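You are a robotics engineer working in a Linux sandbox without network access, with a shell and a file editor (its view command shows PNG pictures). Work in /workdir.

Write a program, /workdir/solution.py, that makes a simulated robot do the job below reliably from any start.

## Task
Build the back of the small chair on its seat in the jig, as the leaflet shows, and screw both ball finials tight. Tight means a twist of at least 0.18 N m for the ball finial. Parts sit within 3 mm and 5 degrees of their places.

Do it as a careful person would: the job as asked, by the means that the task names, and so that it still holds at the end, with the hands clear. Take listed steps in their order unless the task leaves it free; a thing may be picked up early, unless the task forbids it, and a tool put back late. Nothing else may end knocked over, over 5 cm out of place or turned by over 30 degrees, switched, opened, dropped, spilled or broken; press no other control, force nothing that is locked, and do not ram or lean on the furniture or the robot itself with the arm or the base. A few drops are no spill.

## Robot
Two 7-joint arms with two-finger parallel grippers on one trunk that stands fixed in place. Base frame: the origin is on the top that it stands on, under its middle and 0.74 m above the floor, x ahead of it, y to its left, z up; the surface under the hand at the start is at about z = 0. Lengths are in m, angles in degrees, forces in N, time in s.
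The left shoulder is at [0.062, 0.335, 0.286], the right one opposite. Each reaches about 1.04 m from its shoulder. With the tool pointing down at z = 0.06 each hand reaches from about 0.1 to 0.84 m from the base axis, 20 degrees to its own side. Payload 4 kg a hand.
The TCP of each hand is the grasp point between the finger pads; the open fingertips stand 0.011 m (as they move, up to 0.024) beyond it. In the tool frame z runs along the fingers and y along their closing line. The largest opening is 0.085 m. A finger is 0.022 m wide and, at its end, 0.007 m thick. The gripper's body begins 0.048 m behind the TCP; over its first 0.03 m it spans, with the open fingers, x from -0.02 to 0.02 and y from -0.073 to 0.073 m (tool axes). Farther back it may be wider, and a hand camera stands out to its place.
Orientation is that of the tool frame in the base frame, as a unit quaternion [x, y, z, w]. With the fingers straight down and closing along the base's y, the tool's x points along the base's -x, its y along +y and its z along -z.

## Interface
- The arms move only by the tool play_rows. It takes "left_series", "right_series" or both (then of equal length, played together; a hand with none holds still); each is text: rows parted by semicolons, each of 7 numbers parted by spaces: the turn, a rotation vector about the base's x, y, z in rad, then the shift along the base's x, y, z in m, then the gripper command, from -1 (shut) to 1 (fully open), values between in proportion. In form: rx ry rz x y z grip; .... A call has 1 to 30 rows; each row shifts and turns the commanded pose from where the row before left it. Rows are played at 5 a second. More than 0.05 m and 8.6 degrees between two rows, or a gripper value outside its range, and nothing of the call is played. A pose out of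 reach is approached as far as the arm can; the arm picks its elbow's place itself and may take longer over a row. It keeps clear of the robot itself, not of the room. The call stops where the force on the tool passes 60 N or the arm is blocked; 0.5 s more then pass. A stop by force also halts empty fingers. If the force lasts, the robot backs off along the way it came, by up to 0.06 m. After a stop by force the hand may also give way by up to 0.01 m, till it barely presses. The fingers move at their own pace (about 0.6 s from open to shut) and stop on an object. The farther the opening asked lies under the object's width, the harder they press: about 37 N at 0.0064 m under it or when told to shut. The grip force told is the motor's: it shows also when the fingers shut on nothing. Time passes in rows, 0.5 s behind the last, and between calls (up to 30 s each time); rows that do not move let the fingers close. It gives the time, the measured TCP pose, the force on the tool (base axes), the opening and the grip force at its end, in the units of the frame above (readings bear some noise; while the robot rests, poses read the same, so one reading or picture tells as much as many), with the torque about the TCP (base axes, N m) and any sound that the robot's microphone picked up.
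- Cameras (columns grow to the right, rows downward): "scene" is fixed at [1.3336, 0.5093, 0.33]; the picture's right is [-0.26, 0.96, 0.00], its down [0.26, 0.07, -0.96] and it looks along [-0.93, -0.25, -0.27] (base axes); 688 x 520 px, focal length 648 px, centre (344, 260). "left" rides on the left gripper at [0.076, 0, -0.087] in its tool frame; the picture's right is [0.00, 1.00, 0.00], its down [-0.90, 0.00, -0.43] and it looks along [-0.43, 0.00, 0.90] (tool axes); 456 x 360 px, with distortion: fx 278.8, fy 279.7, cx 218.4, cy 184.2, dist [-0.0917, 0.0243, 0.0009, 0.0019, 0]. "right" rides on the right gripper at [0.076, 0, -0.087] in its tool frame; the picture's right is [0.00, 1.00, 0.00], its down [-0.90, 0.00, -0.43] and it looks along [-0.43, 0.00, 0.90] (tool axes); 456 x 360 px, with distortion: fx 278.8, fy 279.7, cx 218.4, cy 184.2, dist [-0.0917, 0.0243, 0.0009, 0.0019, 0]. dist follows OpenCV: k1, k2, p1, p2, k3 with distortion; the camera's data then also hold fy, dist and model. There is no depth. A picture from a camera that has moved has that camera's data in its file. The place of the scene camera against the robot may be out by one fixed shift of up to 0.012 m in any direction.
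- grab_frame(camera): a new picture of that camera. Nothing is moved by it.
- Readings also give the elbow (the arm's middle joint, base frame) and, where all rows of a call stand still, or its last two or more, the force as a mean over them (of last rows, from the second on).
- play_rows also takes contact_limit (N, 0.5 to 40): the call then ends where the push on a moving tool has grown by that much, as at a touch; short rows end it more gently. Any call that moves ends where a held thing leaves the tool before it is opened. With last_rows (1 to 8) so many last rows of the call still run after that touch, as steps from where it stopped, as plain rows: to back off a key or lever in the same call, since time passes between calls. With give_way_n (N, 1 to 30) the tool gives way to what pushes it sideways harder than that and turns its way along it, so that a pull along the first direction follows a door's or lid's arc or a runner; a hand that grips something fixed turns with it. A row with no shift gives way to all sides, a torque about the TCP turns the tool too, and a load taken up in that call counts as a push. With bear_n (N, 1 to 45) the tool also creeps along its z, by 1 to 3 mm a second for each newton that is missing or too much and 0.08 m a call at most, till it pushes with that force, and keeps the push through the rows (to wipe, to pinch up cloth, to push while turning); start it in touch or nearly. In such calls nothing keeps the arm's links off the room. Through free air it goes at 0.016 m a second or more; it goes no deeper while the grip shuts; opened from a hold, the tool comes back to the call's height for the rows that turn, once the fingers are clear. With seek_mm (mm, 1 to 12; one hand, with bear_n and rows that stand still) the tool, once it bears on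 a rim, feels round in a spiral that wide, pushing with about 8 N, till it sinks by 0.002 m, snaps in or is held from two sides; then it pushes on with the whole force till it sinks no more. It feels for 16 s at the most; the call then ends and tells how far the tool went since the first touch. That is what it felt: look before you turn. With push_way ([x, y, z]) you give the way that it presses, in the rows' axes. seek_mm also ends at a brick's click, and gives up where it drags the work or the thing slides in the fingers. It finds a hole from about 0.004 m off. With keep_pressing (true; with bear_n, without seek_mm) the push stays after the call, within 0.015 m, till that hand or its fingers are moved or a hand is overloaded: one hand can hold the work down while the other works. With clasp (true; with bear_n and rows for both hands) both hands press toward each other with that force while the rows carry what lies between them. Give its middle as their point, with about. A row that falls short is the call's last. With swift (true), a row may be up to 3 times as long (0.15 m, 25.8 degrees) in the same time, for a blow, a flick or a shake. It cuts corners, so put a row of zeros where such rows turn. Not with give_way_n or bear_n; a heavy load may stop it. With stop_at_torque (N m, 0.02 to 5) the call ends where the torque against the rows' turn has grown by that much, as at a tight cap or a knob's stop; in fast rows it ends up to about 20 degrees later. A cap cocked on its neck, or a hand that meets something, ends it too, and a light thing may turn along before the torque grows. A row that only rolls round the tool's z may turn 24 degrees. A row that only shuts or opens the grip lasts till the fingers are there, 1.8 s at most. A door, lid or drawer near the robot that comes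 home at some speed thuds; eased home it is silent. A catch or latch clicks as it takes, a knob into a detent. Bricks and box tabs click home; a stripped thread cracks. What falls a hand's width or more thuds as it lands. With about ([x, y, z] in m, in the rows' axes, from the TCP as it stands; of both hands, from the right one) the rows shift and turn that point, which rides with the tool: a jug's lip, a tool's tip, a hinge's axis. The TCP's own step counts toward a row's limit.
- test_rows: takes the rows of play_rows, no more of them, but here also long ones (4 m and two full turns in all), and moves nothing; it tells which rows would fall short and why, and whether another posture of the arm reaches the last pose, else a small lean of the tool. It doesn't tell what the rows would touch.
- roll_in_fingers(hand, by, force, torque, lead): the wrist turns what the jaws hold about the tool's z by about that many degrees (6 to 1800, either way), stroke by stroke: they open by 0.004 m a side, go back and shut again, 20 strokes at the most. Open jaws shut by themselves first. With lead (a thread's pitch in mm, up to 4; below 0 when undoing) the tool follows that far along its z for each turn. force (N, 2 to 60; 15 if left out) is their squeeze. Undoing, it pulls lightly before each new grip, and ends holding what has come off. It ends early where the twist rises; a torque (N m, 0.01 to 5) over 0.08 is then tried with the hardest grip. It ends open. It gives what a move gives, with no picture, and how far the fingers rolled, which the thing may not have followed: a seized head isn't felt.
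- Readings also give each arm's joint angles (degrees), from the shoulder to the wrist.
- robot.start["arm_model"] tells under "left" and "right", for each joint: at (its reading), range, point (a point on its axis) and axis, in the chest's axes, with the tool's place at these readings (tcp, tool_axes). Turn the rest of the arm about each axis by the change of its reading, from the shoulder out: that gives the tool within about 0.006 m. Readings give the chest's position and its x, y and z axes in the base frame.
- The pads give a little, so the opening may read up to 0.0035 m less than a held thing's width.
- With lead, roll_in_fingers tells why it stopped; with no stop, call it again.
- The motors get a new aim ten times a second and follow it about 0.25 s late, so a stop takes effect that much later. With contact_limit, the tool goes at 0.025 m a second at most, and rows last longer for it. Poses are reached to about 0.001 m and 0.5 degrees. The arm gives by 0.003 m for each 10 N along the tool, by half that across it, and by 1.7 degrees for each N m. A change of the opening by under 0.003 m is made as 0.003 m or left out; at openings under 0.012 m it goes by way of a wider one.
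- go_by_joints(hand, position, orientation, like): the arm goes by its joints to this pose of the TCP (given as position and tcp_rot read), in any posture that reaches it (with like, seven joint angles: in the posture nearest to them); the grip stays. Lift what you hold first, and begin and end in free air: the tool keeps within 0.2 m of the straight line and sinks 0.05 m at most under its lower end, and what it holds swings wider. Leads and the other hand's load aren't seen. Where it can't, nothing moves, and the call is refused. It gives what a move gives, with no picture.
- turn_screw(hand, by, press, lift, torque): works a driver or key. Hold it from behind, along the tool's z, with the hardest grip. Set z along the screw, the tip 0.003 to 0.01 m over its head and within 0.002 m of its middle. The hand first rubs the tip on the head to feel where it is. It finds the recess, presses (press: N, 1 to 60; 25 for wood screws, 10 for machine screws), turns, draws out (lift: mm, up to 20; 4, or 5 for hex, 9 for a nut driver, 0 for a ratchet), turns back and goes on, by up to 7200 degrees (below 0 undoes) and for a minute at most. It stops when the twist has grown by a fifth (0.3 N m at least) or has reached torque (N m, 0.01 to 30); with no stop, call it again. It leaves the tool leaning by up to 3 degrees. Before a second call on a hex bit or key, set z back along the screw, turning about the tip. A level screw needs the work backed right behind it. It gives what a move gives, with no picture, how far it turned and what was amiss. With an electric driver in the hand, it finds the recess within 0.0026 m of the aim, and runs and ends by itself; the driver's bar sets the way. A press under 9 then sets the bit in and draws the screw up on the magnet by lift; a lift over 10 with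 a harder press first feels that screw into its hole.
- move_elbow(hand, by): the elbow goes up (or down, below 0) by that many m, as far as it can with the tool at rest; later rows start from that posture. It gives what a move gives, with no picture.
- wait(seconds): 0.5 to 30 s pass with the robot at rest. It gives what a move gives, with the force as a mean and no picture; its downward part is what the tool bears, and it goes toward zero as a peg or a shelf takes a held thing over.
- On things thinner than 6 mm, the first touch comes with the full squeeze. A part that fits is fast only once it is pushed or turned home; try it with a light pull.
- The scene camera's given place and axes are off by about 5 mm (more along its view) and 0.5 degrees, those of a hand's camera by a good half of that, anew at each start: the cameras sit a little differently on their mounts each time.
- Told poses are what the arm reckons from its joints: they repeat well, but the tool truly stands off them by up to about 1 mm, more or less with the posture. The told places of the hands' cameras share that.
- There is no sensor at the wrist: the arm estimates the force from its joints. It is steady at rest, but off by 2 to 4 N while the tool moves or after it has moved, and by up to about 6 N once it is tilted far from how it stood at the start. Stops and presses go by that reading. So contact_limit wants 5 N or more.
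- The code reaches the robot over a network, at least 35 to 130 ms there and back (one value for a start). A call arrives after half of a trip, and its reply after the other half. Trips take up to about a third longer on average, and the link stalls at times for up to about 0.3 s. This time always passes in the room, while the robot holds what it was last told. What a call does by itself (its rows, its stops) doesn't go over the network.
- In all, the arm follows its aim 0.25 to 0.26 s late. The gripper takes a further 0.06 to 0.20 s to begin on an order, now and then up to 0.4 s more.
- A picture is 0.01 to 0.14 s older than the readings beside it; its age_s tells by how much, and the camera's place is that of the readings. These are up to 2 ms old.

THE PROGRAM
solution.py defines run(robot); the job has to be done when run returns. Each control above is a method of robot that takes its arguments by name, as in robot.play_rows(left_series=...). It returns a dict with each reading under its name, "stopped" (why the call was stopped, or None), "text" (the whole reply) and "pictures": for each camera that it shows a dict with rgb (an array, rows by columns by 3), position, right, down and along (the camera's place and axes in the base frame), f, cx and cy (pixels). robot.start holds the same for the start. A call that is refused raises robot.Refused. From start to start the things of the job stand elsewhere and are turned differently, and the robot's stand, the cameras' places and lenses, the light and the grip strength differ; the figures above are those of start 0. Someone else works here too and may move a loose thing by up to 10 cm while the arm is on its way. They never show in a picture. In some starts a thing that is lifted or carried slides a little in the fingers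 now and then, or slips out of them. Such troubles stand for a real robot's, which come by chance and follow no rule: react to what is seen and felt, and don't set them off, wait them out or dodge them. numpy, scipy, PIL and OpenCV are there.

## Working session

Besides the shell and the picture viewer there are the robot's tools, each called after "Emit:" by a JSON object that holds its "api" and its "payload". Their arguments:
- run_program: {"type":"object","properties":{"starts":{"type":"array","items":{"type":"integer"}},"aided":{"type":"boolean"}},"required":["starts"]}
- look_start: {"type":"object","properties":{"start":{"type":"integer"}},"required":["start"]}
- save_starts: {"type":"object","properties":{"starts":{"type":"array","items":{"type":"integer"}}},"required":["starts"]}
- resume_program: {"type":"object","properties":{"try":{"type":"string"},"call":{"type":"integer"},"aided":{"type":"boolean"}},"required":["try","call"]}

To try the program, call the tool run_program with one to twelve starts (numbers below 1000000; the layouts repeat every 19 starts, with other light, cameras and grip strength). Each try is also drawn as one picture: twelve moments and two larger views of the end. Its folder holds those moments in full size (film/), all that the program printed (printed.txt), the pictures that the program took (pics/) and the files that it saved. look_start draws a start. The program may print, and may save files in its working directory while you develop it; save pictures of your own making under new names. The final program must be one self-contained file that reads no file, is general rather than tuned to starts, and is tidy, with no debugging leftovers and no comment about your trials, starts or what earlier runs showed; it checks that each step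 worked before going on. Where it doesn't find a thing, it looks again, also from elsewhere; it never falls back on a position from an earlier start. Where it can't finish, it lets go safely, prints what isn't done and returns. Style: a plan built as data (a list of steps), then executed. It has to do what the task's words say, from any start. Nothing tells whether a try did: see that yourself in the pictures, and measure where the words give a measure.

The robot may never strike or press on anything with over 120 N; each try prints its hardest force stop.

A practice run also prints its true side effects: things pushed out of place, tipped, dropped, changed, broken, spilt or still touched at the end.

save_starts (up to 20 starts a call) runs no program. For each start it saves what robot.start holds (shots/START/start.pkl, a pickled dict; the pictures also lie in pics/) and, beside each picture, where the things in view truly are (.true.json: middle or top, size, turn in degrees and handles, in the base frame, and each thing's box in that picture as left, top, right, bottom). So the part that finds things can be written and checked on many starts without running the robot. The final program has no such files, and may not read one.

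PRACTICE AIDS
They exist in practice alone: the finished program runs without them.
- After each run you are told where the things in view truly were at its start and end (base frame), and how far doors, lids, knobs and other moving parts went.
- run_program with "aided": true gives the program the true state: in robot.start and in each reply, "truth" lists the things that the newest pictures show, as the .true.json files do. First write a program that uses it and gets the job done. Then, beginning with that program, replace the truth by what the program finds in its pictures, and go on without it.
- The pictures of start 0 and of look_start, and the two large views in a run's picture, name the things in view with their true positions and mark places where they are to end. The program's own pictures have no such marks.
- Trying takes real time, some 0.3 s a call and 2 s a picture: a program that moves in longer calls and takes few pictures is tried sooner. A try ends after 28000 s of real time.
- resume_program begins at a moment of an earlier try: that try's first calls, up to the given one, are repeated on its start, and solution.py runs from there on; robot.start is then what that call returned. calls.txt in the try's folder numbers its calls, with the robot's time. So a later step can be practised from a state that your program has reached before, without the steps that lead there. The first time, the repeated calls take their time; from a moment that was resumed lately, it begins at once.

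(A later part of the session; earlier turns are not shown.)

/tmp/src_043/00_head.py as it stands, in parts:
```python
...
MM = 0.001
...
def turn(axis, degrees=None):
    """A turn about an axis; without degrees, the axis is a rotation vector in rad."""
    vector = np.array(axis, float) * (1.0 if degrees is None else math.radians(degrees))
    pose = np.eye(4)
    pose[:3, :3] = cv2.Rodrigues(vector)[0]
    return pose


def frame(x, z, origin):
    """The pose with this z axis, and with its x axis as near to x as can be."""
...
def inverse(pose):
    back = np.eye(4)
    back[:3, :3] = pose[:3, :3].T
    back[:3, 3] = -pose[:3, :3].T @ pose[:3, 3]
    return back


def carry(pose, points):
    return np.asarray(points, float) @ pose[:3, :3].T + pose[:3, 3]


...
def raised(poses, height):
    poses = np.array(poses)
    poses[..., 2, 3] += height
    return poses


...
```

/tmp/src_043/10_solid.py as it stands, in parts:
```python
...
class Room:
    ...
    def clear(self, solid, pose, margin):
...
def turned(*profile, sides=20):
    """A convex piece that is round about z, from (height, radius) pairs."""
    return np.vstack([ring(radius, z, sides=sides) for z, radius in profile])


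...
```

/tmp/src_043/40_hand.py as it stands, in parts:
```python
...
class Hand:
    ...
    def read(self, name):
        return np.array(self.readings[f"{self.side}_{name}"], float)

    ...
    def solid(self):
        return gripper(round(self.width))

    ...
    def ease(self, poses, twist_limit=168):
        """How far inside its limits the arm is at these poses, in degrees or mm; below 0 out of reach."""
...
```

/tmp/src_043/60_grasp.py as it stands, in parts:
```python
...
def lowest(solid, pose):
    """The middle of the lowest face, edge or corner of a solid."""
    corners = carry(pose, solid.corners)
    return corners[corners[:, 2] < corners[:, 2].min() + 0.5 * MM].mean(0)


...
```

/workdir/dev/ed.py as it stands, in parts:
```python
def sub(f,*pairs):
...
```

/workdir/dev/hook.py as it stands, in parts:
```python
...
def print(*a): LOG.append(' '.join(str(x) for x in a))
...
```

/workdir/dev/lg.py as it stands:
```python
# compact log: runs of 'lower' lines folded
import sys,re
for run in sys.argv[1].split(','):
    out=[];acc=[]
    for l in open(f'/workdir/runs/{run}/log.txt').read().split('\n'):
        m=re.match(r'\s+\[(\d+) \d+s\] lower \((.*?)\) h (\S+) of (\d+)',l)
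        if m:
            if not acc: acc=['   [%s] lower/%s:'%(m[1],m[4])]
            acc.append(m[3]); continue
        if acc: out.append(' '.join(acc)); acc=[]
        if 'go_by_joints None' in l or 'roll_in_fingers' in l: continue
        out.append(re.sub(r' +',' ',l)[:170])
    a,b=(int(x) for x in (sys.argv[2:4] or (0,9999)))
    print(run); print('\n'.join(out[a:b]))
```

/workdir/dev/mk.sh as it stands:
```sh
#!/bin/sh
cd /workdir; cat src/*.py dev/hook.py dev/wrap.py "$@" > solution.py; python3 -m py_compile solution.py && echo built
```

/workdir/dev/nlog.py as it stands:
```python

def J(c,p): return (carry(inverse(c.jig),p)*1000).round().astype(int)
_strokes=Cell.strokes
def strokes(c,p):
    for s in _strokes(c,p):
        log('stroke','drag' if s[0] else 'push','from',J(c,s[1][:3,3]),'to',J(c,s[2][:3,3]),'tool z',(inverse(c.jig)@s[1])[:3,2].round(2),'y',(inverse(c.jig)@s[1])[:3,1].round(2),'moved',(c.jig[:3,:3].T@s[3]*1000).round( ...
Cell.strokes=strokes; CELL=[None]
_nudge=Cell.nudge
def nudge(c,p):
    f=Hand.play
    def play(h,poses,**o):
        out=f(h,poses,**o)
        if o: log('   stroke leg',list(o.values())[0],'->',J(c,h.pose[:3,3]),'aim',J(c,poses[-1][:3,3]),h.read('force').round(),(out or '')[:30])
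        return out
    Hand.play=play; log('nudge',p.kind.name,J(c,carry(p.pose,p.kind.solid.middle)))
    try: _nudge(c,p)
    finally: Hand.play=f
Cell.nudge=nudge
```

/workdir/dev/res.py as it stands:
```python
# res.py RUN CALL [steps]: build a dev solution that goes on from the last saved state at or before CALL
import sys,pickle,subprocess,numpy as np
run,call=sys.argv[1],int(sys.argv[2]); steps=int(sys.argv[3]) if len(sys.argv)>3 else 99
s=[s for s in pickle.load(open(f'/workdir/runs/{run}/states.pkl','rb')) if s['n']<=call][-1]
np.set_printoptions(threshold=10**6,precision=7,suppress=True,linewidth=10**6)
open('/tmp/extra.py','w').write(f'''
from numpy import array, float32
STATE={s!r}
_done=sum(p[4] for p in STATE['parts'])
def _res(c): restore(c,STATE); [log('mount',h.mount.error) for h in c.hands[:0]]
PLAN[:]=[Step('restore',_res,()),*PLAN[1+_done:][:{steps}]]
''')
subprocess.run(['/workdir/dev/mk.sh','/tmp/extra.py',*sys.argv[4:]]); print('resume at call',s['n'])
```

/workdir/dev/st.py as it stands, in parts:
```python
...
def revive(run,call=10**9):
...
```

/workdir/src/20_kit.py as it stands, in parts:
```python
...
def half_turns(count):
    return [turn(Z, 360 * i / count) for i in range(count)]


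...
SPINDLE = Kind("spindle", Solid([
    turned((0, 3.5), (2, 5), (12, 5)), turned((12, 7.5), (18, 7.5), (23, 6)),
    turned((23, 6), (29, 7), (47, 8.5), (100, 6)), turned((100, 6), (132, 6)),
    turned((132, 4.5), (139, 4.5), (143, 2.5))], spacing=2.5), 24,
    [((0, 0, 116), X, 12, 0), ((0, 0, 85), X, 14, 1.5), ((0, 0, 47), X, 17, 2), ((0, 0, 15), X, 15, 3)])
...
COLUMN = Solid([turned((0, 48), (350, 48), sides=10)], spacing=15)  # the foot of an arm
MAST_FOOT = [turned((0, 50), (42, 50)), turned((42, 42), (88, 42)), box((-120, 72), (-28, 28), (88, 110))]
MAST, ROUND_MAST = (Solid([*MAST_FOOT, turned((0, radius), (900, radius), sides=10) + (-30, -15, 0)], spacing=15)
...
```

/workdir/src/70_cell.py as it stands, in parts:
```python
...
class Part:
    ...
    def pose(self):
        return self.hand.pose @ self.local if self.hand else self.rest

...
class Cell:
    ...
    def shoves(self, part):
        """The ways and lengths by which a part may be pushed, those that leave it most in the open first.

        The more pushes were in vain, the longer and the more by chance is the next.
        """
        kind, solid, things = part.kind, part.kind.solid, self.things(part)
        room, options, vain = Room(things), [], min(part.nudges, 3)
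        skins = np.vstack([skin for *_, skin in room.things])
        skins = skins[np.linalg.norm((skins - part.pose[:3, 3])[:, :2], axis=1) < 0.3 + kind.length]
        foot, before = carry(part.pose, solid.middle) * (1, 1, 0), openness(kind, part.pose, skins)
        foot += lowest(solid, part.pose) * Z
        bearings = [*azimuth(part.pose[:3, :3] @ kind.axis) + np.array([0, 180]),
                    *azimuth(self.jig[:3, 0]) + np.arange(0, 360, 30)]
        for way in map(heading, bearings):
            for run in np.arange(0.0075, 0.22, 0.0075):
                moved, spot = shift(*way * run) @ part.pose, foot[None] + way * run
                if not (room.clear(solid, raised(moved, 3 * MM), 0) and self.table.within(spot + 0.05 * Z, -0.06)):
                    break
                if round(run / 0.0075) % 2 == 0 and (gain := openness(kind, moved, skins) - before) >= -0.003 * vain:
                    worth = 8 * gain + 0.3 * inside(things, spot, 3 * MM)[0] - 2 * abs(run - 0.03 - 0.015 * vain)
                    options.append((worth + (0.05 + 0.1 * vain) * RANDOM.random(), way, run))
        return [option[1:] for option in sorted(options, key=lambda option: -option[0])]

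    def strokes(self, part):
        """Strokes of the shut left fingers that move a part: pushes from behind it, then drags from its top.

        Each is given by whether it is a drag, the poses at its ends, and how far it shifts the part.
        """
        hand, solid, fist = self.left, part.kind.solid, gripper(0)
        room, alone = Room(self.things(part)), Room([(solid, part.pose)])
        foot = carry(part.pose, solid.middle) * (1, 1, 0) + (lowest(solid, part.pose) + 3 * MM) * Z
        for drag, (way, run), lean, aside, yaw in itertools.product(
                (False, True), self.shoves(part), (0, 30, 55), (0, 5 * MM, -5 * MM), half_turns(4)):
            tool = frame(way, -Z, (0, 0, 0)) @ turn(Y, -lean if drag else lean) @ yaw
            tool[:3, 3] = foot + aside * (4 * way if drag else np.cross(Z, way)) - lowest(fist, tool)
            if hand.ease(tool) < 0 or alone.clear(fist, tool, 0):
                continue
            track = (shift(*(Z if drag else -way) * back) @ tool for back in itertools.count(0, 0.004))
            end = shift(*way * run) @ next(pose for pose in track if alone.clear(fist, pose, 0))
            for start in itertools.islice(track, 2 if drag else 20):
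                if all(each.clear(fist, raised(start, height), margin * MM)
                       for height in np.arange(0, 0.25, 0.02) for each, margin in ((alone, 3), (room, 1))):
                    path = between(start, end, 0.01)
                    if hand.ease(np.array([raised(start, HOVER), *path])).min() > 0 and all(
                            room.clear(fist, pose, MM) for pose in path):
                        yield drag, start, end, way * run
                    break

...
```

Emit:
{"api": "resume_program", "payload": {"try": "043_start166", "call": 1015, "aided": true}}

```text
start 166: the program ran to its end; ended at 2020 s after 200 calls; force stops 0; side effects: none; picture: runs/046_start166/film.png
truly, at the start (base frame, m): chair post middle [0.12, -0.05, 0.123], turned 45.0 degrees; chair post middle [0.17, 0.0, 0.123], turned 45.0 degrees; lower back rail middle [0.56, 0.345, 0.01], turned 135.0 degrees; turned spindle middle [0.144, -0.117, 0.084], turned 45.0 degrees; turned spindle middle [0.175, -0.086, 0.084], turned 45.0 degrees; turned spindle middle [0.206, -0.055, 0.084], turned 45.0 degrees; turned spindle middle [0.238, -0.024, 0.084], turned 45.0 degrees; vase splat middle [0.24, -0.12, 0.084], turned 45.0 degrees; arched crest rail middle [0.666, 0.408, 0.023], turned 121.0 degrees; ball finial middle [0.754, 0.502, 0.013], turned -47.0 degrees; ball finial middle [0.698, 0.527, 0.013], turned -95.0 degrees; leaflet middle [0.366, 0.584, 0.133], turned 36.0 degrees; small chair seat middle [0.431, 0.134, 0.025], turned 45.0 degrees
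truly, at the end (base frame, m): chair post middle [0.276, 0.113, 0.136], turned -135.0 degrees; chair post middle [0.453, 0.29, 0.136], turned -135.0 degrees; lower back rail middle [0.364, 0.201, 0.081], turned 45.0 degrees; turned spindle middle [0.302, 0.139, 0.151], turned -30.0 degrees; turned spindle middle [0.327, 0.164, 0.151], turned -30.0 degrees; turned spindle middle [0.401, 0.237, 0.151], turned 0.0 degrees; turned spindle middle [0.426, 0.263, 0.151], turned 19.0 degrees; vase splat middle [0.364, 0.201, 0.151], turned -135.0 degrees; arched crest rail middle [0.666, 0.408, 0.023], turned 121.0 degrees; ball finial middle [0.754, 0.502, 0.013], turned -47.0 degrees; ball finial middle [0.698, 0.527, 0.013], turned -95.0 degrees; small chair seat middle [0.431, 0.134, 0.025], turned 45.0 degrees; leaflet middle [0.366, 0.584, 0.133], turned 36.0 degrees
```

```bash
cd /workdir; python3 dev/lg.py $(ls runs | tail -1); python3 dev/lg.py 043_start163 | grep -n -E "DROP|FOUND" | tail -9;  python3 dev/lg.py 043_start169 | grep -n -E "DROP|FOUND" | tail -14; python3 dev/res.py 043_start163 649 1 dev/nlog.py
```

```text
046_start166
done: restore
 [19 1763s] search splat [('0.81', 504)]
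 [30 1775s] confirm splat True q0.74 n434 err[-1. -0.6 1.1] tilt90/90
 [30 1775s] nudge splat [-262 -90 18]
 [30 1775s] stroke push from [-358 -89 27] to [-339 -89 27] tool z [ 0. 0. -1.] y [-1. 0.01 0. ] moved [15. -0. 0.]
 [37 1787s] stroke leg 8 -> [-358 -89 27] aim [-359 -89 27] [-0. 1. 2.] 
 [38 1788s] stroke leg 15 -> [-339 -90 27] aim [-340 -90 27] [ 0. -1. 1.] 
 [39 1790s] stroke leg 12 -> [-358 -89 27] aim [-358 -89 27] [0. 0. 0.] 
 [57 1811s] confirm splat True q0.65 n409 err[-0.7 -0.7 0.8] tilt88/89
 [57 1811s] nudge splat [-256 -93 17]
 [57 1811s] stroke drag from [-256 -93 59] to [-295 -115 55] tool z [ 0. 0. -1.] y [-0.5 0.87 0. ] moved [-39. -22. 0.]
 [63] move_elbow None : [[1.0, 0.0, 0.0], [0.0, 1.0, 0.0], [0.0, 0.0, 1.0]]
 [68 1833s] stroke leg 8 -> [-256 -94 49] aim [-255 -93 41] [-1. 1. 2.] stopped in row 13 (left hand):
 [69 1836s] stroke leg 10 -> [-294 -116 33] aim [-294 -116 48] [-0. 0. 8.] 
 [84 1850s] confirm splat False q0.21 n289 err[-12.4 -22.2 12.8] tilt90/89
 [112 1889s] search splat [('0.84', 550)]
 [125 1904s] confirm splat True q0.74 n384 err[-1.8 -0.2 0. ] tilt90/90
 [138 1923s] picked splat tilt 0 cost 3.8 open 70 width 48.0
   [144] lower/0: 0.1
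 [159 1951s] confirm splat True q0.81 n421 err[-1.2 -0.1 0. ] tilt90/90
 [168 1963s] picked splat tilt 60 cost 6.3 open 62 width 40.0
 [175] move_elbow None : [[1.0, 0.0, 0.0], [0.0, 1.0, 0.0], [0.0, 0.0, 1.0]]
 [181 1992s] watch q0.78 n288 seen [-1.8 1.8 -0.3] 0.8 err[ 0.3 -0.7 1. ] tilt1/0
   [185] lower/12: 13.1 0.1
 [197 2015s] inspect q0.70 n226 off [ 0.4 -1.5 0.2] err[-0.5 -0.6 -2. ] tilt0/0
done: splat
 [200 2020s] end; cpu 25

149:DROP splat lane row 10 at [-266 -62 86] -> [([-201, -65, 30], 73)]
154:FOUND splat [-201 -64 30] up [0.68 0.67 0.3 ]
167:DROP crest rail lane row 0 at [296 -10 57] -> [([296, -5, 23], 0)]
172:FOUND crest rail [295 -5 23] up [-0. 0. 1.]
185:DROP finial lane row 3 at [198 62 254] -> [([460, -16, 13], 90)]
191:FOUND finial [460 -15 13] up [-0.88 0.47 0. ]
198:FOUND finial [176 203 13] up [ 0.84 -0.54 -0. ]
211:DROP finial lane row 5 at [200 -24 76] -> [([262, -65, 13], 82)]
216:FOUND finial [262 -65 13] up [-0.98 0.13 0.15]
97:DROP spindle lane row 3 at [-339 65 74] -> [([-321, 165, 8], 92)]
103:FOUND spindle [-321 165 8] up [ 0.92 0.38 -0.03]
132:DROP splat lane row 6 at [-224 -25 71] -> [([-235, -27, 96], 0)]
137:FOUND splat [-235 -28 95] up [-0. 0. 1.]
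139:DROP splat lane row 9 at [-38 -25 85] -> [([-66, -24, 109], 0)]
145:FOUND splat [-67 -24 109] up [-0. 0. 1.]
153:DROP crest rail lane row 3 at [276 -15 123] -> [([284, -9, 36], 6)]
158:FOUND crest rail [284 -10 36] up [ 0.1 -0.01 1. ]
171:DROP finial lane row 4 at [285 134 62] -> [([230, 103, 13], 82)]
177:FOUND finial [230 103 13] up [0.7 0.7 0.15]
189:DROP finial lane row 7 at [280 70 63] -> [([241, 42, 13], 90)]
195:FOUND finial [241 41 13] up [0.91 0.42 0.01]
201:FOUND finial [279 -14 13] up [ 0.26 -0.95 0.15]
208:FOUND finial [290 27 13] up [-0.09 -1. 0.01]
built
resume at call 649
```

Emit:
{"api": "resume_program", "payload": {"try": "043_start163", "call": 649, "aided": true}}

```text
start 163: the program ran to its end; ended at 1373 s after 171 calls; force stops 0; side effects: none; picture: runs/047_start163/film.png
truly, at the start (base frame, m): chair post middle [0.12, -0.05, 0.123], turned 45.0 degrees; chair post middle [0.17, 0.0, 0.123], turned 45.0 degrees; lower back rail middle [0.583, 0.304, 0.01], turned 130.0 degrees; turned spindle middle [0.144, -0.117, 0.084], turned 45.0 degrees; turned spindle middle [0.175, -0.086, 0.084], turned 45.0 degrees; turned spindle middle [0.206, -0.055, 0.084], turned 45.0 degrees; turned spindle middle [0.238, -0.024, 0.084], turned 45.0 degrees; vase splat middle [0.24, -0.12, 0.084], turned 45.0 degrees; arched crest rail middle [0.644, 0.36, 0.023], turned 135.0 degrees; ball finial middle [0.737, 0.349, 0.013], turned 124.0 degrees; ball finial middle [0.43, 0.356, 0.013], turned -52.0 degrees; leaflet middle [0.371, 0.561, 0.133], turned 55.0 degrees; small chair seat middle [0.431, 0.134, 0.025], turned 45.0 degrees
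truly, at the end (base frame, m): chair post middle [0.276, 0.113, 0.136], turned 45.0 degrees; chair post middle [0.453, 0.29, 0.136], turned -45.0 degrees; lower back rail middle [0.365, 0.201, 0.081], turned 45.0 degrees; turned spindle middle [0.144, -0.117, 0.084], turned 45.0 degrees; turned spindle middle [0.328, 0.165, 0.151], turned -150.0 degrees; turned spindle middle [0.402, 0.238, 0.151], turned -52.0 degrees; turned spindle middle [0.427, 0.263, 0.151], turned -60.0 degrees; vase splat middle [0.24, -0.12, 0.084], turned 45.0 degrees; arched crest rail middle [0.644, 0.361, 0.023], turned 135.0 degrees; ball finial middle [0.737, 0.349, 0.013], turned 124.0 degrees; ball finial middle [0.43, 0.356, 0.013], turned -52.0 degrees; small chair seat middle [0.431, 0.134, 0.025], turned 45.0 degrees; leaflet middle [0.371, 0.561, 0.133], turned 55.0 degrees
third spindle: the spindle slipped out of the fingers
```

```bash
cd /workdir; python3 dev/lg.py $(ls runs | tail -1)
```

```text
047_start163
done: restore
 [15 1104s] confirm spindle True q0.89 n437 err[ 0.1 -0.1 -0.3] tilt92/92
 [27 1128s] picked spindle tilt 31 cost 2.4 open 34 width 12.1
 [30] move_elbow None : [[1.0, 0.0, 0.0], [0.0, 1.0, 0.0], [0.0, 0.0, 1.0]]
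 [33] move_elbow None : [[1.0, 0.0, 0.0], [0.0, 1.0, 0.0], [0.0, 0.0, 1.0]]
   [38] lower/12: 11.9 12.1 12.1 11.5 12.3
 [56] STOP stopped in row 3 (right hand): the held thing left the tool; the commanded pose is now the measured one
 [57 1180s] follow failed 3 goal [ 0.26 -0.03 0.16] [-0.75 0.43 -0.5 ] miss [ 0.2 -0.3 0.5] 0.3 q [ 12. 48. -12. 103. -37. 76. 151.] [ 12. 46. -12. 103. -37. 77. 150.] mi
third spindle: the spindle slipped out of the fingers
 [83 1227s] search spindle [('0.92', 589), ('0.92', 589), ('0.92', 589)]
 [94 1252s] confirm spindle True q0.88 n440 err[ 0.5 -0.5 0.7] tilt93/92
 [110 1281s] picked spindle tilt 2 cost 1.1 open 34 width 11.7
   [117] lower/0: -1.1
 [128] move_elbow None : [[1.0, 0.0, 0.0], [0.0, 1.0, 0.0], [0.0, 0.0, 1.0]]
 [133 1315s] confirm spindle True q0.67 n436 err[ 0.3 -0.1 -0.3] tilt92/92
 [145 1331s] picked spindle tilt 46 cost 3.7 open 34 width 11.7
 [155 1346s] watch q0.72 n268 seen [-0.1 -0.5 -1.7] 0.1 err[ 0.2 -0. 1.9] tilt0/0
   [158] lower/12: 14.3 -0.1
 [168 1368s] inspect q0.78 n260 off [ 0.6 -0. 0.2] err[ 0.4 -0.8 -0.5] tilt0/0
done: third spindle
 [171 1373s] end; cpu 32
```

```bash
cd /workdir; export OMP_NUM_THREADS=1; python3 dev/lg.py 043_start169 92 108; python3 dev/res.py 043_start169 714 1 dev/nlog.py
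```

```text
043_start169
 [699 1222s] inspect q0.83 n261 off [ 0.4 -0.5 0.1] err[-0. -0. -1.] tilt0/0
done: third spindle
 [706 1234s] picked spindle tilt 0 cost 0.0 open 34 width 12.2
DROP spindle lane row 3 at [-339 65 74] -> [([-321, 165, 8], 92)]
 [712 1245s] follow failed 16 goal [0.11 0.08 0.18] [ 0. 0. -1.] miss [ -4. -173.1 24.5] 11.3 q [ 65. 35. -31. 89. 20. 61. 4.] [ 59. 26. -34. 98. 17. 61. 10.] min ease 34
fourth spindle: the spindle slipped out of the fingers
 [732 1267s] search spindle [('0.92', 574), ('0.91', 571), ('0.91', 571)]
 [740] move_elbow None : [[1.0, 0.0, 0.0], [0.0, 1.0, 0.0], [0.0, 0.0, 1.0]]
 [745 1297s] confirm spindle True q0.78 n429 err[ 0.2 -0.8 -0.3] tilt92/92
FOUND spindle [-321 165 8] up [ 0.92 0.38 -0.03]
 [749] move_elbow None : [[1.0, 0.0, 0.0], [0.0, 1.0, 0.0], [0.0, 0.0, 1.0]]
fourth spindle: the fingers met something over the spindle
 [775 1348s] confirm spindle True q0.77 n440 err[ 0.2 -0.6 -0.3] tilt92/92
fourth spindle: the fingers met something over the spindle
 [795] move_elbow None : [[1.0, 0.0, 0.0], [0.0, 1.0, 0.0], [0.0, 0.0, 1.0]]
 [801] move_elbow None : [[1.0, 0.0, 0.0], [0.0, 1.0, 0.0], [0.0, 0.0, 1.0]]
built
resume at call 714
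```

Emit:
{"api": "resume_program", "payload": {"try": "043_start169", "call": 714, "aided": true}}

```text
start 169: the program ran to its end; ended at 1976 s after 368 calls; force stops 0; side effects: none; picture: runs/048_start169/film.png
truly, at the start (base frame, m): chair post middle [0.085, -0.085, 0.123], turned 45.0 degrees; chair post middle [0.134, -0.035, 0.123], turned 45.0 degrees; lower back rail middle [0.654, 0.347, 0.01], turned 126.0 degrees; turned spindle middle [0.109, -0.153, 0.084], turned 45.0 degrees; turned spindle middle [0.14, -0.122, 0.084], turned 45.0 degrees; turned spindle middle [0.171, -0.091, 0.084], turned 45.0 degrees; turned spindle middle [0.202, -0.059, 0.084], turned 45.0 degrees; vase splat middle [0.205, -0.156, 0.084], turned 45.0 degrees; arched crest rail middle [0.573, 0.289, 0.023], turned 143.0 degrees; ball finial middle [0.467, 0.297, 0.013], turned 52.0 degrees; ball finial middle [0.404, 0.361, 0.013], turned -94.0 degrees; leaflet middle [0.4, 0.615, 0.133], turned 43.0 degrees; small chair seat middle [0.396, 0.099, 0.025], turned 45.0 degrees
truly, at the end (base frame, m): chair post middle [0.241, 0.078, 0.136], turned -135.0 degrees; chair post middle [0.417, 0.255, 0.136], turned 45.0 degrees; lower back rail middle [0.329, 0.166, 0.081], turned 45.0 degrees; turned spindle middle [0.053, -0.011, 0.008], turned -17.0 degrees; turned spindle middle [0.293, 0.129, 0.151], turned 60.0 degrees; turned spindle middle [0.366, 0.203, 0.151], turned 45.0 degrees; turned spindle middle [0.391, 0.228, 0.151], turned 0.0 degrees; vase splat middle [0.205, -0.156, 0.084], turned 45.0 degrees; arched crest rail middle [0.573, 0.289, 0.023], turned 143.0 degrees; ball finial middle [0.467, 0.297, 0.013],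 turned 52.0 degrees; ball finial middle [0.404, 0.361, 0.013], turned -94.0 degrees; small chair seat middle [0.396, 0.099, 0.025], turned 45.0 degrees; setting block middle [-0.276, 0.007, 0.015], turned 65.0 degrees
ay to grasp the spindle | fourth spindle: there is no way to grasp the spindle | fourth spindle: there is no way to grasp the spindle | fourth spindle: there is no way to grasp the spindle | fourth spindle: there is no way to grasp the spindle | fourth spindle: there is no way to grasp the spindle | fourth spindle: there is no way to grasp the spindle | fourth spindle: there is no way to grasp the spindle | fourth spindle: there is no way to grasp the spindle | fourth spindle: there is no way to grasp the spindle | fourth spindle: there is no way to grasp the spindle | not done: fourth spindle
```

```bash
cd /workdir; python3 dev/lg.py $(ls runs | tail -1); python3 dev/lg.py 043_start162 220 232; python3 dev/res.py 043_start162 1947 1 dev/nlog.py
```

```text
048_start169
done: restore
 [20 1273s] search spindle [('0.94', 535), ('0.93', 542), ('0.92', 546)]
 [30 1300s] confirm spindle True q0.94 n403 err[ 0.4 -0.8 -0.3] tilt92/92
 [30 1300s] nudge spindle [-321 165 8]
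fourth spindle: there is no way to grasp the spindle
 [40 1312s] confirm spindle True q0.91 n400 err[ 0.3 -1.1 -0.3] tilt92/92
 [40 1312s] nudge spindle [-321 165 8]
fourth spindle: there is no way to grasp the spindle
 [52] move_elbow None : [[1.0, 0.0, 0.0], [0.0, 1.0, 0.0], [0.0, 0.0, 1.0]]
 [60] move_elbow None : [[1.0, 0.0, 0.0], [0.0, 1.0, 0.0], [0.0, 0.0, 1.0]]
 [64 1358s] search spindle [('0.92', 505), ('0.92', 502), ('0.92', 506)]
 [74 1383s] confirm spindle True q0.90 n416 err[ 0.6 -0.8 -0.3] tilt92/92
 [74 1383s] nudge spindle [-321 165 8]
fourth spindle: there is no way to grasp the spindle
 [96 1423s] search spindle [('0.91', 506), ('0.91', 504), ('0.91', 505)]
 [106 1449s] confirm spindle True q0.92 n407 err[ 0.4 -0.9 -0.3] tilt92/92
 [106 1449s] nudge spindle [-321 165 8]
fourth spindle: there is no way to grasp the spindle
 [128 1489s] search spindle [('0.92', 507), ('0.93', 501), ('0.92', 504)]
 [138 1514s] confirm spindle True q0.93 n401 err[ 0.1 -1. -0.3] tilt92/92
 [138 1514s] nudge spindle [-321 165 8]
fourth spindle: there is no way to grasp the spindle
 [162 1556s] search spindle [('0.92', 511), ('0.92', 508), ('0.92', 508)]
 [172 1581s] confirm spindle True q0.91 n404 err[ 0. -1. -0.3] tilt92/92
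 [172 1581s] nudge spindle [-321 165 8]
fourth spindle: there is no way to grasp the spindle
 [194 1622s] search spindle [('0.92', 510), ('0.92', 512), ('0.92', 513)]
 [204 1647s] confirm spindle True q0.91 n408 err[ 0.4 -1.1 -0.3] tilt92/92
 [204 1647s] nudge spindle [-321 165 8]
fourth spindle: there is no way to grasp the spindle
 [223] move_elbow None : [[1.0, 0.0, 0.0], [0.0, 1.0, 0.0], [0.0, 0.0, 1.0]]
 [227 1690s] search spindle [('0.93', 502), ('0.93', 502), ('0.93', 503)]
 [237 1716s] confirm spindle True q0.94 n401 err[ 0.3 -1.1 -0.3] tilt92/92
 [237 1716s] nudge spindle [-321 165 8]
fourth spindle: there is no way to grasp the spindle
 [259 1756s] search spindle [('0.93', 506), ('0.93', 505), ('0.93', 504)]
 [269 1782s] confirm spindle True q0.92 n401 err[ 0.4 -0.9 -0.3] tilt92/92
 [269 1782s] nudge spindle [-321 165 8]
fourth spindle: there is no way to grasp the spindle
 [295 1829s] search spindle [('0.92', 513), ('0.92', 513), ('0.92', 513)]
 [305 1854s] confirm spindle True q0.92 n392 err[ 0.6 -1.2 -0.3] tilt92/92
 [305 1854s] nudge spindle [-321 164 8]
fourth spindle: there is no way to grasp the spindle
 [327 1895s] search spindle [('0.92', 501), ('0.92', 505), ('0.92', 502)]
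 [337 1919s] confirm spindle True q0.93 n394 err[ 0.5 -0.7 -0.3] tilt92/92
 [337 1919s] nudge spindle [-321 165 8]
fourth spindle: there is no way to grasp the spindle
 [358 1953s] search spindle [('0.91', 452), ('0.92', 447), ('0.91', 453)]
 [368 1976s] confirm spindle True q0.93 n412 err[ 0.5 -0.9 -0.3] tilt92/92
 [368 1976s] nudge spindle [-321 165 8]
fourth spindle: there is no way to grasp the spindle
not done: fourth spindle
 [368 1976s] end; cpu 251

043_start162
DROP spindle lane row 3 at [-339 64 74] -> [([-319, 133, 8], 92)]
 [1977 3157s] follow failed 16 goal [0.08 0.04 0.18] [-0. -0. -1.] miss [ -2.3 -172.8 24.2] 5.8 q [ 97. 35. 15. 84. -10. 62. -132.] [ 98. 26. 15. 94. -8. 61. -131.] min e
fourth spindle: the spindle slipped out of the fingers
 [1996 3182s] search spindle [('0.94', 395), ('0.92', 400), ('0.93', 397)]
 [2010 3210s] confirm spindle True q0.85 n387 err[ 1.6 -1.5 -0.3] tilt92/92
FOUND spindle [-319 130 8] up [ 1. 0.07 -0.03]
fourth spindle: there is no way to grasp the spindle
 [2017 3222s] confirm spindle True q0.84 n373 err[ 1.9 -1.8 -0.3] tilt92/92
fourth spindle: there is no way to grasp the spindle
GIVEN UP fourth spindle
splat: the splat is no longer where it was
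 [2037 3250s] confirm splat False q0.26 n388 err[-5.2 5.4 -0.5] tilt7/0
built
resume at call 1947
```

Emit:
{"api": "resume_program", "payload": {"try": "043_start162", "call": 1947, "aided": true}}

```text
start 162: the program ran to its end; ended at 3186 s after 52 calls; force stops 0; side effects: none; picture: runs/049_start162/film.png
truly, at the start (base frame, m): chair post middle [0.049, -0.12, 0.123], turned 45.0 degrees; chair post middle [0.099, -0.071, 0.123], turned 45.0 degrees; lower back rail middle [0.525, 0.217, 0.01], turned 137.0 degrees; turned spindle middle [0.073, -0.188, 0.084], turned 45.0 degrees; turned spindle middle [0.105, -0.157, 0.084], turned 45.0 degrees; turned spindle middle [0.136, -0.126, 0.084], turned 45.0 degrees; turned spindle middle [0.167, -0.095, 0.084], turned 45.0 degrees; vase splat middle [0.17, -0.191, 0.084], turned 45.0 degrees; arched crest rail middle [0.565, 0.277, 0.023], turned 142.0 degrees; ball finial middle [0.545, 0.404, 0.013], turned 65.0 degrees; ball finial middle [0.615, 0.438, 0.013], turned -121.0 degrees; small chair seat middle [0.361, 0.064, 0.025], turned 45.0 degrees; leaflet middle [0.352, 0.52, 0.133], turned 29.0 degrees
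truly, at the end (base frame, m): chair post middle [0.205, 0.042, 0.136], turned -135.0 degrees; chair post middle [0.382, 0.219, 0.136], turned -135.0 degrees; lower back rail middle [0.293, 0.13, 0.081], turned 45.0 degrees; turned spindle middle [0.231, 0.068, 0.151], turned 52.0 degrees; turned spindle middle [0.256, 0.093, 0.151], turned -60.0 degrees; turned spindle middle [0.33, 0.167, 0.151], turned 105.0 degrees; turned spindle middle [0.355, 0.192, 0.151], turned 180.0 degrees; vase splat middle [0.175, -0.197, 0.084], turned 45.0 degrees; arched crest rail middle [0.565, 0.277, 0.023], turned 142.0 degrees; ball finial middle [0.545, 0.404, 0.013], turned 65.0 degrees; ball finial middle [0.615, 0.438, 0.013], turned -121.0 degrees; small chair seat middle [0.361, 0.063, 0.025], turned 45.0 degrees
```

```bash
cd /workdir; python3 dev/lg.py $(ls runs | tail -1)
```

```text
049_start162
done: restore
 [16 3137s] confirm spindle True q0.78 n366 err[ 3.2 -1.2 2. ] tilt0/0
 [26 3148s] picked spindle tilt 1 cost 0.0 open 34 width 12.0
 [35 3160s] watch q0.71 n236 seen [-0.6 -1.1 -2.9] 0.4 err[0.9 0.4 2.8] tilt0/0
   [38] lower/12: 15.1 0.2
 [49 3182s] inspect q0.73 n246 off [ 1.1 -0.6 0.2] err[ 0.4 -1.2 -1.1] tilt0/0
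done: fourth spindle
 [52 3186s] end; cpu 3
```

```bash
cd /workdir; export OMP_NUM_THREADS=1; cat > /tmp/e5.py <<'EOF'
exec(open('dev/ed.py').read())
sub('src/20_kit.py',('turned((0, 50), (42, 50))','turned((0, 48), (42, 48))'))
sub('src/70_cell.py',
('''room.clear(solid, raised(moved, 3 * MM), 0) and''','''room.clear(solid, raised(moved, MM), -2 * MM) and'''),
(('''        foot = carry(part.pose, solid.middle) * (1, 1, 0) + (lowest(solid, part.pose) + 3 * MM) * Z''','''            if hand.ease(tool) < 0 or alone.clear(fist, tool, 0):'''),
'''        feet = carry(part.pose, np.linspace(*part.kind.ends, 9)[[4, 1, 7]]) * (1, 1, 0)
        feet += (lowest(solid, part.pose) + 3 * MM) * Z
        for foot, drag, (way, run), lean, aside, yaw in itertools.product(
                feet, (False, True), self.shoves(part), (0, 30, 55), (0, 5 * MM, -5 * MM), half_turns(4)):
            tool = frame(way, -Z, (0, 0, 0)) @ turn(Y, -lean if drag else lean) @ yaw
            tool[:3, 3] = foot + aside * (4 * way if drag else np.cross(Z, way)) - lowest(fist, tool)
'''))
EOF
python3 /tmp/e5.py; cat > /tmp/s1.py <<'EOF'
import sys; A=sys.argv[1:]; sys.argv=['x']
exec(open('dev/st.py').read())
import time
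def J(c,p): return (carry(inverse(c.jig),p)*1000).round().astype(int)
for run,call in (('043_start169',757),('043_start162',2010),('043_start162',2017)):
    c,S=revive(run,call); p=[p for p in c.parts if p.kind is SPINDLE and not p.built and abs(p.pose[2,2])<0.5]
    if not p: print('none'); continue
    p=p[0]; print(run,J(c,carry(p.pose,p.kind.solid.middle)),(carry(p.pose,p.kind.ends)*1000).round())
    for n in (0,1):
        p.nudges=n; t=time.time(); sh=c.shoves(p); print(len(sh),[((w*r*1000).round()[:2].tolist()) for w,r in sh[:8]])
        s=next(c.strokes(p),None)
        print('  ',s and (s[0],(s[1][:3,3]*1000).round(),(s[2][:3,3]*1000).round(),s[1][:3,2].round(2)),'%.0fs'%(time.time()-t))
EOF
python3 /tmp/s1.py
```

```text
043_start169 [-321  165    8] [[ 26. -78.  10.]
 [ 81.  54.   6.]]
17 [[64.0, 64.0], [74.0, 74.0], [53.0, 53.0], [96.0, 95.0], [42.0, 42.0], [85.0, 85.0], [32.0, 32.0], [117.0, 117.0]]
   (False, array([  1., -92.,  23.]), array([ 36., -58.,  23.]), array([ 0.58,  0.58, -0.57])) 8s
19 [[53.0, 53.0], [64.0, 64.0], [74.0, 74.0], [42.0, 42.0], [85.0, 85.0], [96.0, 95.0], [32.0, 32.0], [106.0, 106.0]]
   (False, array([  1., -92.,  23.]), array([ 36., -58.,  23.]), array([ 0.58,  0.58, -0.57])) 9s
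043_start162 [-319  130    8] [[  -3. -124.   10.]
 [  91.  -17.    6.]]
20 [[-53.0, -53.0], [-42.0, -42.0], [-64.0, -64.0], [-74.0, -74.0], [-32.0, -32.0], [-85.0, -85.0], [-43.0, -12.0], [-95.0, -96.0]]
   (True, array([ 28., -86.,  49.]), array([ -57., -171.,   45.]), array([ 0.35,  0.35, -0.87])) 8s
22 [[-42.0, -42.0], [-74.0, -74.0], [-32.0, -32.0], [-53.0, -53.0], [-64.0, -64.0], [-85.0, -85.0], [-117.0, -117.0], [-43.0, -12.0]]
   (True, array([ 28., -86.,  49.]), array([ -57., -171.,   45.]), array([ 0.35,  0.35, -0.87])) 8s
none
```

```bash
cd /workdir; python3 dev/res.py 043_start169 714 1 dev/nlog.py
```

```text
built
resume at call 714
```

Emit:
{"api": "resume_program", "payload": {"try": "043_start169", "call": 714, "aided": true}}

```text
start 169: the program ran to its end; ended at 2378 s after 447 calls; force stops 0; side effects: none; picture: runs/050_start169/film.png
truly, at the start (base frame, m): chair post middle [0.085, -0.085, 0.123], turned 45.0 degrees; chair post middle [0.134, -0.035, 0.123], turned 45.0 degrees; lower back rail middle [0.654, 0.347, 0.01], turned 126.0 degrees; turned spindle middle [0.109, -0.153, 0.084], turned 45.0 degrees; turned spindle middle [0.14, -0.122, 0.084], turned 45.0 degrees; turned spindle middle [0.171, -0.091, 0.084], turned 45.0 degrees; turned spindle middle [0.202, -0.059, 0.084], turned 45.0 degrees; vase splat middle [0.205, -0.156, 0.084], turned 45.0 degrees; arched crest rail middle [0.573, 0.289, 0.023], turned 143.0 degrees; ball finial middle [0.467, 0.297, 0.013], turned 52.0 degrees; ball finial middle [0.404, 0.361, 0.013], turned -94.0 degrees; leaflet middle [0.4, 0.615, 0.133], turned 43.0 degrees; small chair seat middle [0.396, 0.099, 0.025], turned 45.0 degrees
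truly, at the end (base frame, m): chair post middle [0.241, 0.078, 0.136], turned -135.0 degrees; chair post middle [0.417, 0.255, 0.136], turned 45.0 degrees; lower back rail middle [0.329, 0.166, 0.081], turned 45.0 degrees; turned spindle middle [0.051, 0.014, 0.008], turned 18.0 degrees; turned spindle middle [0.293, 0.129, 0.151], turned 60.0 degrees; turned spindle middle [0.366, 0.203, 0.151], turned 45.0 degrees; turned spindle middle [0.391, 0.228, 0.151], turned 0.0 degrees; vase splat middle [0.205, -0.156, 0.084], turned 45.0 degrees; arched crest rail middle [0.573, 0.289, 0.023], turned 143.0 degrees; ball finial middle [0.467, 0.297, 0.013], turned 52.0 degrees; ball finial middle [0.404, 0.361, 0.013], turned -94.0 degrees; small chair seat middle [0.396, 0.099, 0.025], turned 45.0 degrees; setting block middle [-0.276, 0.007, 0.015], turned 65.0 degrees
ay to grasp the spindle | fourth spindle: there is no way to grasp the spindle | fourth spindle: there is no way to grasp the spindle | fourth spindle: there is no way to grasp the spindle | fourth spindle: there is no way to grasp the spindle | fourth spindle: there is no way to grasp the spindle | fourth spindle: there is no way to grasp the spindle | fourth spindle: there is no way to grasp the spindle | fourth spindle: there is no way to grasp the spindle | fourth spindle: there is no way to grasp the spindle | fourth spindle: there is no way to grasp the spindle | not done: fourth spindle
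```

```bash
cd /workdir; python3 dev/lg.py $(ls runs | tail -1) | head -60; python3 dev/res.py 043_start162 1979 1 dev/nlog.py
```

```text
050_start169
done: restore
 [20 1273s] search spindle [('0.93', 562), ('0.92', 567), ('0.92', 564)]
 [30 1302s] confirm spindle True q0.88 n422 err[ 0.5 -1.2 -0.3] tilt92/92
 [30 1302s] nudge spindle [-321 164 8]
 [30 1302s] stroke push from [-414 144 23] to [-365 144 23] tool z [ 0.82 -0. -0.57] y [-0.57 -0. -0.82] moved [45. -0. 0.]
 [36 1325s] stroke leg 8 -> [-414 144 23] aim [-414 144 23] [ 1. -0. -0.] 
 [37 1327s] stroke leg 15 -> [-364 144 23] aim [-365 144 23] [ 2. 2. -2.] 
 [38 1330s] stroke leg 12 -> [-414 145 23] aim [-414 144 23] [ 1. 1. -2.] 
 [44] move_elbow None : [[1.0, 0.0, 0.0], [0.0, 1.0, 0.0], [0.0, 0.0, 1.0]]
 [57 1355s] confirm spindle False q0.23 n435 err[34.4 5.6 -0.3] tilt92/92
 [72 1370s] search spindle [('0.91', 534), ('0.90', 535), ('0.90', 534)]
 [82 1399s] confirm spindle True q0.93 n408 err[ 0.5 -1.2 -0.3] tilt92/92
 [82 1399s] nudge spindle [-305 184 8]
fourth spindle: there is no way to grasp the spindle
 [94 1433s] confirm spindle True q0.90 n391 err[ 0.7 -1.1 -0.3] tilt92/92
 [94 1433s] nudge spindle [-305 183 8]
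fourth spindle: there is no way to grasp the spindle
 [119 1498s] search spindle [('0.93', 510), ('0.93', 510), ('0.93', 510)]
 [129 1526s] confirm spindle True q0.91 n411 err[ 0.8 -0.9 -0.3] tilt92/92
 [129 1526s] nudge spindle [-304 184 8]
fourth spindle: there is no way to grasp the spindle
 [152 1591s] search spindle [('0.90', 511), ('0.90', 510), ('0.90', 508)]
 [164 1622s] confirm spindle True q0.91 n393 err[ 0.8 -1.3 -0.3] tilt92/92
 [164 1622s] nudge spindle [-305 183 8]
fourth spindle: there is no way to grasp the spindle
 [187 1687s] search spindle [('0.91', 511), ('0.91', 512), ('0.91', 511)]
 [199 1717s] confirm spindle True q0.93 n392 err[ 0.7 -1.5 -0.3] tilt92/92
 [199 1717s] nudge spindle [-305 183 8]
fourth spindle: there is no way to grasp the spindle
 [222 1781s] search spindle [('0.93', 510), ('0.93', 509), ('0.93', 510)]
 [234 1811s] confirm spindle True q0.92 n399 err[ 1. -1.5 -0.3] tilt92/92
 [234 1811s] nudge spindle [-305 183 8]
fourth spindle: there is no way to grasp the spindle
 [257 1875s] search spindle [('0.93', 509), ('0.93', 510), ('0.93', 509)]
 [268 1904s] confirm spindle True q0.93 n411 err[ 0.9 -1.1 -0.3] tilt92/92
 [268 1904s] nudge spindle [-304 183 8]
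fourth spindle: there is no way to grasp the spindle
 [291 1967s] search spindle [('0.91', 513), ('0.91', 511), ('0.91', 511)]
 [303 1996s] confirm spindle True q0.92 n392 err[ 0.8 -1.5 -0.3] tilt92/92
 [303 1996s] nudge spindle [-305 183 8]
fourth spindle: there is no way to grasp the spindle
 [326 2061s] search spindle [('0.93', 509), ('0.93', 510), ('0.93', 509)]
 [338 2090s] confirm spindle True q0.92 n396 err[ 0.8 -1.6 -0.3] tilt92/92
 [338 2090s] nudge spindle [-305 183 8]
fourth spindle: there is no way to grasp the spindle
 [361 2154s] search spindle [('0.93', 512), ('0.94', 509), ('0.93', 511)]
 [373 2184s] confirm spindle True q0.90 n401 err[ 1. -1.4 -0.3] tilt92/92
 [373 2184s] nudge spindle [-305 183 8]
fourth spindle: there is no way to grasp the spindle
 [391] move_elbow None : [[1.0, 0.0, 0.0], [0.0, 1.0, 0.0], [0.0, 0.0, 1.0]]
 [400 2254s] search spindle [('0.92', 509), ('0.92', 509), ('0.91', 508)]
 [412 2284s] confirm spindle True q0.94 n390 err[ 0.6 -1.2 -0.3] tilt92/92
 [412 2284s] nudge spindle [-305 183 8]
fourth spindle: there is no way to grasp the spindle
 [435 2348s] search spindle [('0.93', 505), ('0.93', 505), ('0.93', 506)]
 [447 2378s] confirm spindle True q0.89 n377 err[ 0.9 -1.3 -0.3] tilt92/92
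 [447 2378s] nudge spindle [-304 183 8]
fourth spindle: there is no way to grasp the spindle
not done: fourth spindle
built
resume at call 1979
```

Emit:
{"api": "resume_program", "payload": {"try": "043_start162", "call": 1979, "aided": true}}

```text
start 162: the program ran to its end; ended at 3614 s after 258 calls; force stops 0; side effects: none; picture: runs/051_start162/film.png
truly, at the start (base frame, m): chair post middle [0.049, -0.12, 0.123], turned 45.0 degrees; chair post middle [0.099, -0.071, 0.123], turned 45.0 degrees; lower back rail middle [0.525, 0.217, 0.01], turned 137.0 degrees; turned spindle middle [0.073, -0.188, 0.084], turned 45.0 degrees; turned spindle middle [0.105, -0.157, 0.084], turned 45.0 degrees; turned spindle middle [0.136, -0.126, 0.084], turned 45.0 degrees; turned spindle middle [0.167, -0.095, 0.084], turned 45.0 degrees; vase splat middle [0.17, -0.191, 0.084], turned 45.0 degrees; arched crest rail middle [0.565, 0.277, 0.023], turned 142.0 degrees; ball finial middle [0.545, 0.404, 0.013], turned 65.0 degrees; ball finial middle [0.615, 0.438, 0.013], turned -121.0 degrees; small chair seat middle [0.361, 0.064, 0.025], turned 45.0 degrees; leaflet middle [0.352, 0.52, 0.133], turned 29.0 degrees
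truly, at the end (base frame, m): chair post middle [0.205, 0.042, 0.136], turned -135.0 degrees; chair post middle [0.382, 0.219, 0.136], turned -135.0 degrees; lower back rail middle [0.293, 0.131, 0.081], turned 45.0 degrees; turned spindle middle [0.231, 0.068, 0.151], turned 180.0 degrees; turned spindle middle [0.256, 0.094, 0.151], turned -60.0 degrees; turned spindle middle [0.33, 0.167, 0.151], turned 104.0 degrees; turned spindle middle [0.355, 0.193, 0.151], turned 180.0 degrees; vase splat middle [0.175, -0.197, 0.084], turned 45.0 degrees; arched crest rail middle [0.565, 0.277, 0.023], turned 142.0 degrees; ball finial middle [0.545, 0.404, 0.013], turned 65.0 degrees; ball finial middle [0.615, 0.438, 0.013], turned -121.0 degrees; small chair seat middle [0.361, 0.063, 0.025], turned 45.0 degrees
fourth spindle: there is no way to grasp the spindle | fourth spindle: the fingers did not close on the spindle as they should | fourth spindle: the fingers did not close on the spindle as they should
```

```bash
cd /workdir; python3 dev/lg.py $(ls runs | tail -1) | head -60
```

```text
051_start162
done: restore
 [17 3181s] search spindle [('0.92', 404), ('0.92', 404), ('0.92', 403)]
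 [26 3203s] confirm spindle True q0.92 n381 err[ 1.2 -1.4 -0.3] tilt92/92
 [26 3203s] nudge spindle [-319 131 8]
 [26 3203s] stroke drag from [-341 131 49] to [-461 131 45] tool z [ 0.5 -0. -0.87] y [0. 1. 0.] moved [-120. 0. 0.]
 [31 3221s] stroke leg 8 -> [-341 130 43] aim [-341 131 31] [-1. -1. 1.] stopped in row 13 (left hand):
 [32] STOP stopped in row 6 (left hand): the arm was blocked (hand on something outside); the commanded pose is now the measured one
 [32 3222s] stroke leg 10 -> [-360 131 42] aim [-461 131 42] [-0. -1. 0.] stopped in row 6 (left hand): 
 [35] test_rows: left hand would fall short: row 2, 3 (row 2: the arm would meet the robot's body; short by 0.029 m and 0.0 degrees; another posture of the arm reaches th
 [36] test_rows: left hand would fall short: row 2, 3 (row 2: the arm would meet the robot's body; short by 0.034 m and 0.0 degrees; another posture of the arm reaches th
 [49 3240s] confirm spindle False q0.19 n236 err[-81.6 -85.3 -0.3] tilt92/92
 [67 3259s] search spindle [('0.94', 383), ('0.94', 380), ('0.94', 381)]
 [76 3281s] confirm spindle True q0.95 n429 err[ 1.3 -0.9 -0.3] tilt92/92
 [76 3281s] nudge spindle [-321 132 8]
 [76 3281s] stroke push from [-415 137 27] to [-336 137 27] tool z [ 0.5 0. -0.87] y [-0.87 -0. -0.5 ] moved [75. 0. 0.]
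 [83 3300s] stroke leg 8 -> [-415 137 27] aim [-415 137 27] [-1. 0. -0.] 
 [84 3304s] stroke leg 15 -> [-336 137 27] aim [-336 137 27] [-0. -0. -0.] 
 [85 3308s] stroke leg 12 -> [-415 138 28] aim [-415 137 27] [-0. 0. -0.] 
 [91] move_elbow None stops so far: 1
 [96 3320s] confirm spindle True q0.95 n429 err[ 1.4 -0.7 -0.3] tilt92/92
 [96 3320s] nudge spindle [-248 131 8]
fourth spindle: there is no way to grasp the spindle
 [101 3340s] confirm spindle True q0.92 n441 err[ 1.1 -1.7 1.4] tilt92/88
 [111 3361s] shut widths [0.0, 34.0] expected 12 miss [ 0.3 -0.8 3.6]
fourth spindle: the fingers did not close on the spindle as they should
 [128 3379s] search spindle [('0.92', 491), ('0.92', 486), ('0.91', 487)]
 [141 3410s] confirm spindle True q0.83 n403 err[ 1.3 -2.7 2.2] tilt92/92
 [153 3438s] shut widths [0.0, 20.8] expected 12 miss [ 0.2 -0. 5.1]
fourth spindle: the fingers did not close on the spindle as they should
 [169 3457s] search spindle [('0.89', 534), ('0.89', 534), ('0.88', 533)]
 [180 3486s] confirm spindle True q0.81 n432 err[-0.6 -1.4 -0.3] tilt92/92
 [192 3513s] picked spindle tilt 17 cost 9.4 open 21 width 11.5
   [199] lower/0: -1.3
 [213] move_elbow None stops so far: 1
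 [215 3547s] confirm spindle True q0.67 n444 err[ 1. -1.3 -0.3] tilt92/92
 [222] move_elbow None stops so far: 1
 [227 3565s] picked spindle tilt 62 cost 5.9 open 34 width 11.5
 [238 3581s] watch q0.67 n262 seen [-1.6 1.6 0.3] 1.4 MOVED err[-1.2 1.8 -0.1] tilt1/1
   [242] lower/12: 11.7 11.9 0.2
 [255 3609s] inspect q0.82 n261 off [ 0.5 -0.1 0.2] err[ 0.3 -0.1 -0.6] tilt0/0
done: fourth spindle
 [258 3614s] end; cpu 130
```

```bash
cd /workdir; export OMP_NUM_THREADS=1; python3 dev/lg.py 043_start170 8 45; python3 dev/res.py 043_start170 96 1 dev/nlog.py; (python3 dev/wh.py new 0 66 > /tmp/wh_new.txt 2>&1 &)
```

```text
043_start170
 [79 136s] right [-2. 3.9 1.7] [0.24 0.13 0.29] cast 0.00
done: find the jig and the parts
 [88 154s] picked post tilt 45 cost 5.0 open 33 width 24.1
DROP post lane row 6 at [-165 91 89] -> [([-201, -40, 10], 92)]
 [94 166s] follow failed 24 goal [0.47 0.3 0.13] [-0.5 -0.5 -0.71] miss [-202.1 -208.3 7. ] 0.3 q [ 5. 44. -35. 129. -45. 30. -36.] [ -6. 36. -26. 120. -31. 53. -38.] min
first post: the post slipped out of the fingers
 [107] move_elbow None : [[1.0, 0.0, 0.0], [0.0, 1.0, 0.0], [0.0, 0.0, 1.0]]
 [119 206s] search post [('0.86', 706), ('0.86', 706), ('0.86', 706)]
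 [135 253s] confirm post True q0.72 n565 err[-0.1 -1. 0.1] tilt92/92
FOUND post [-202 -41 10] up [-0.08 -1. -0.03]
 [145 270s] nudged post [-202 -41 10] -> [-204 -71 10]
 [156 282s] confirm post True q0.73 n572 err[-0.2 -0.2 0.1] tilt92/92
 [165 297s] picked post tilt 2 cost 3.2 open 26 width 16.8
   [174] lower/0: -1.6
 [192 338s] confirm post False q0.59 n597 err[-0.1 0.5 2. ] tilt92/90
 [218 385s] search post [('0.56', 795), ('0.56', 796), ('0.56', 752)]
 [237 429s] confirm post True q0.64 n597 err[ 0.7 -1. 0.1] tilt92/92
FOUND post [ -1 -42 47] up [-0.87 -0.5 -0.03]
 [244] move_elbow None : [[1.0, 0.0, 0.0], [0.0, 1.0, 0.0], [0.0, 0.0, 1.0]]
 [250 454s] picked post tilt 47 cost 2.9 open 46 width 24.1
 [252] STOP stopped in row 13 (left hand): the held thing left the tool; the commanded pose is now the measured one
 [253 458s] follow failed 27 goal [0.46 0.3 0.13] [-0.5 -0.5 -0.71] miss [ 10.2 -74.3 -1. ] 54.9 q [ 54. 52. 13. 91. 32. 67. -139.] [ 18. 37. -4. 92. 13. 65. -90.] min ea
first post: the post slipped out of the fingers
 [278 495s] search post []
 [296 540s] search post []
 [330 604s] search post []
first post: the post is nowhere to be seen
 [351 646s] search post []
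 [368 687s] search post [('0.55', 1438), ('0.53', 1406)]
 [386 747s] confirm post False q0.50 n542 err[ 0. -0.5 -4.5] tilt92/91
 [420 783s] search post []
first post: the post is nowhere to be seen
not done: first post, second post, lower rail, first spindle, second spindle, third spindle, fourth spindle, splat, crest rail, first finial, second finial
 [420 783s] end; cpu 224

built
resume at call 96
```

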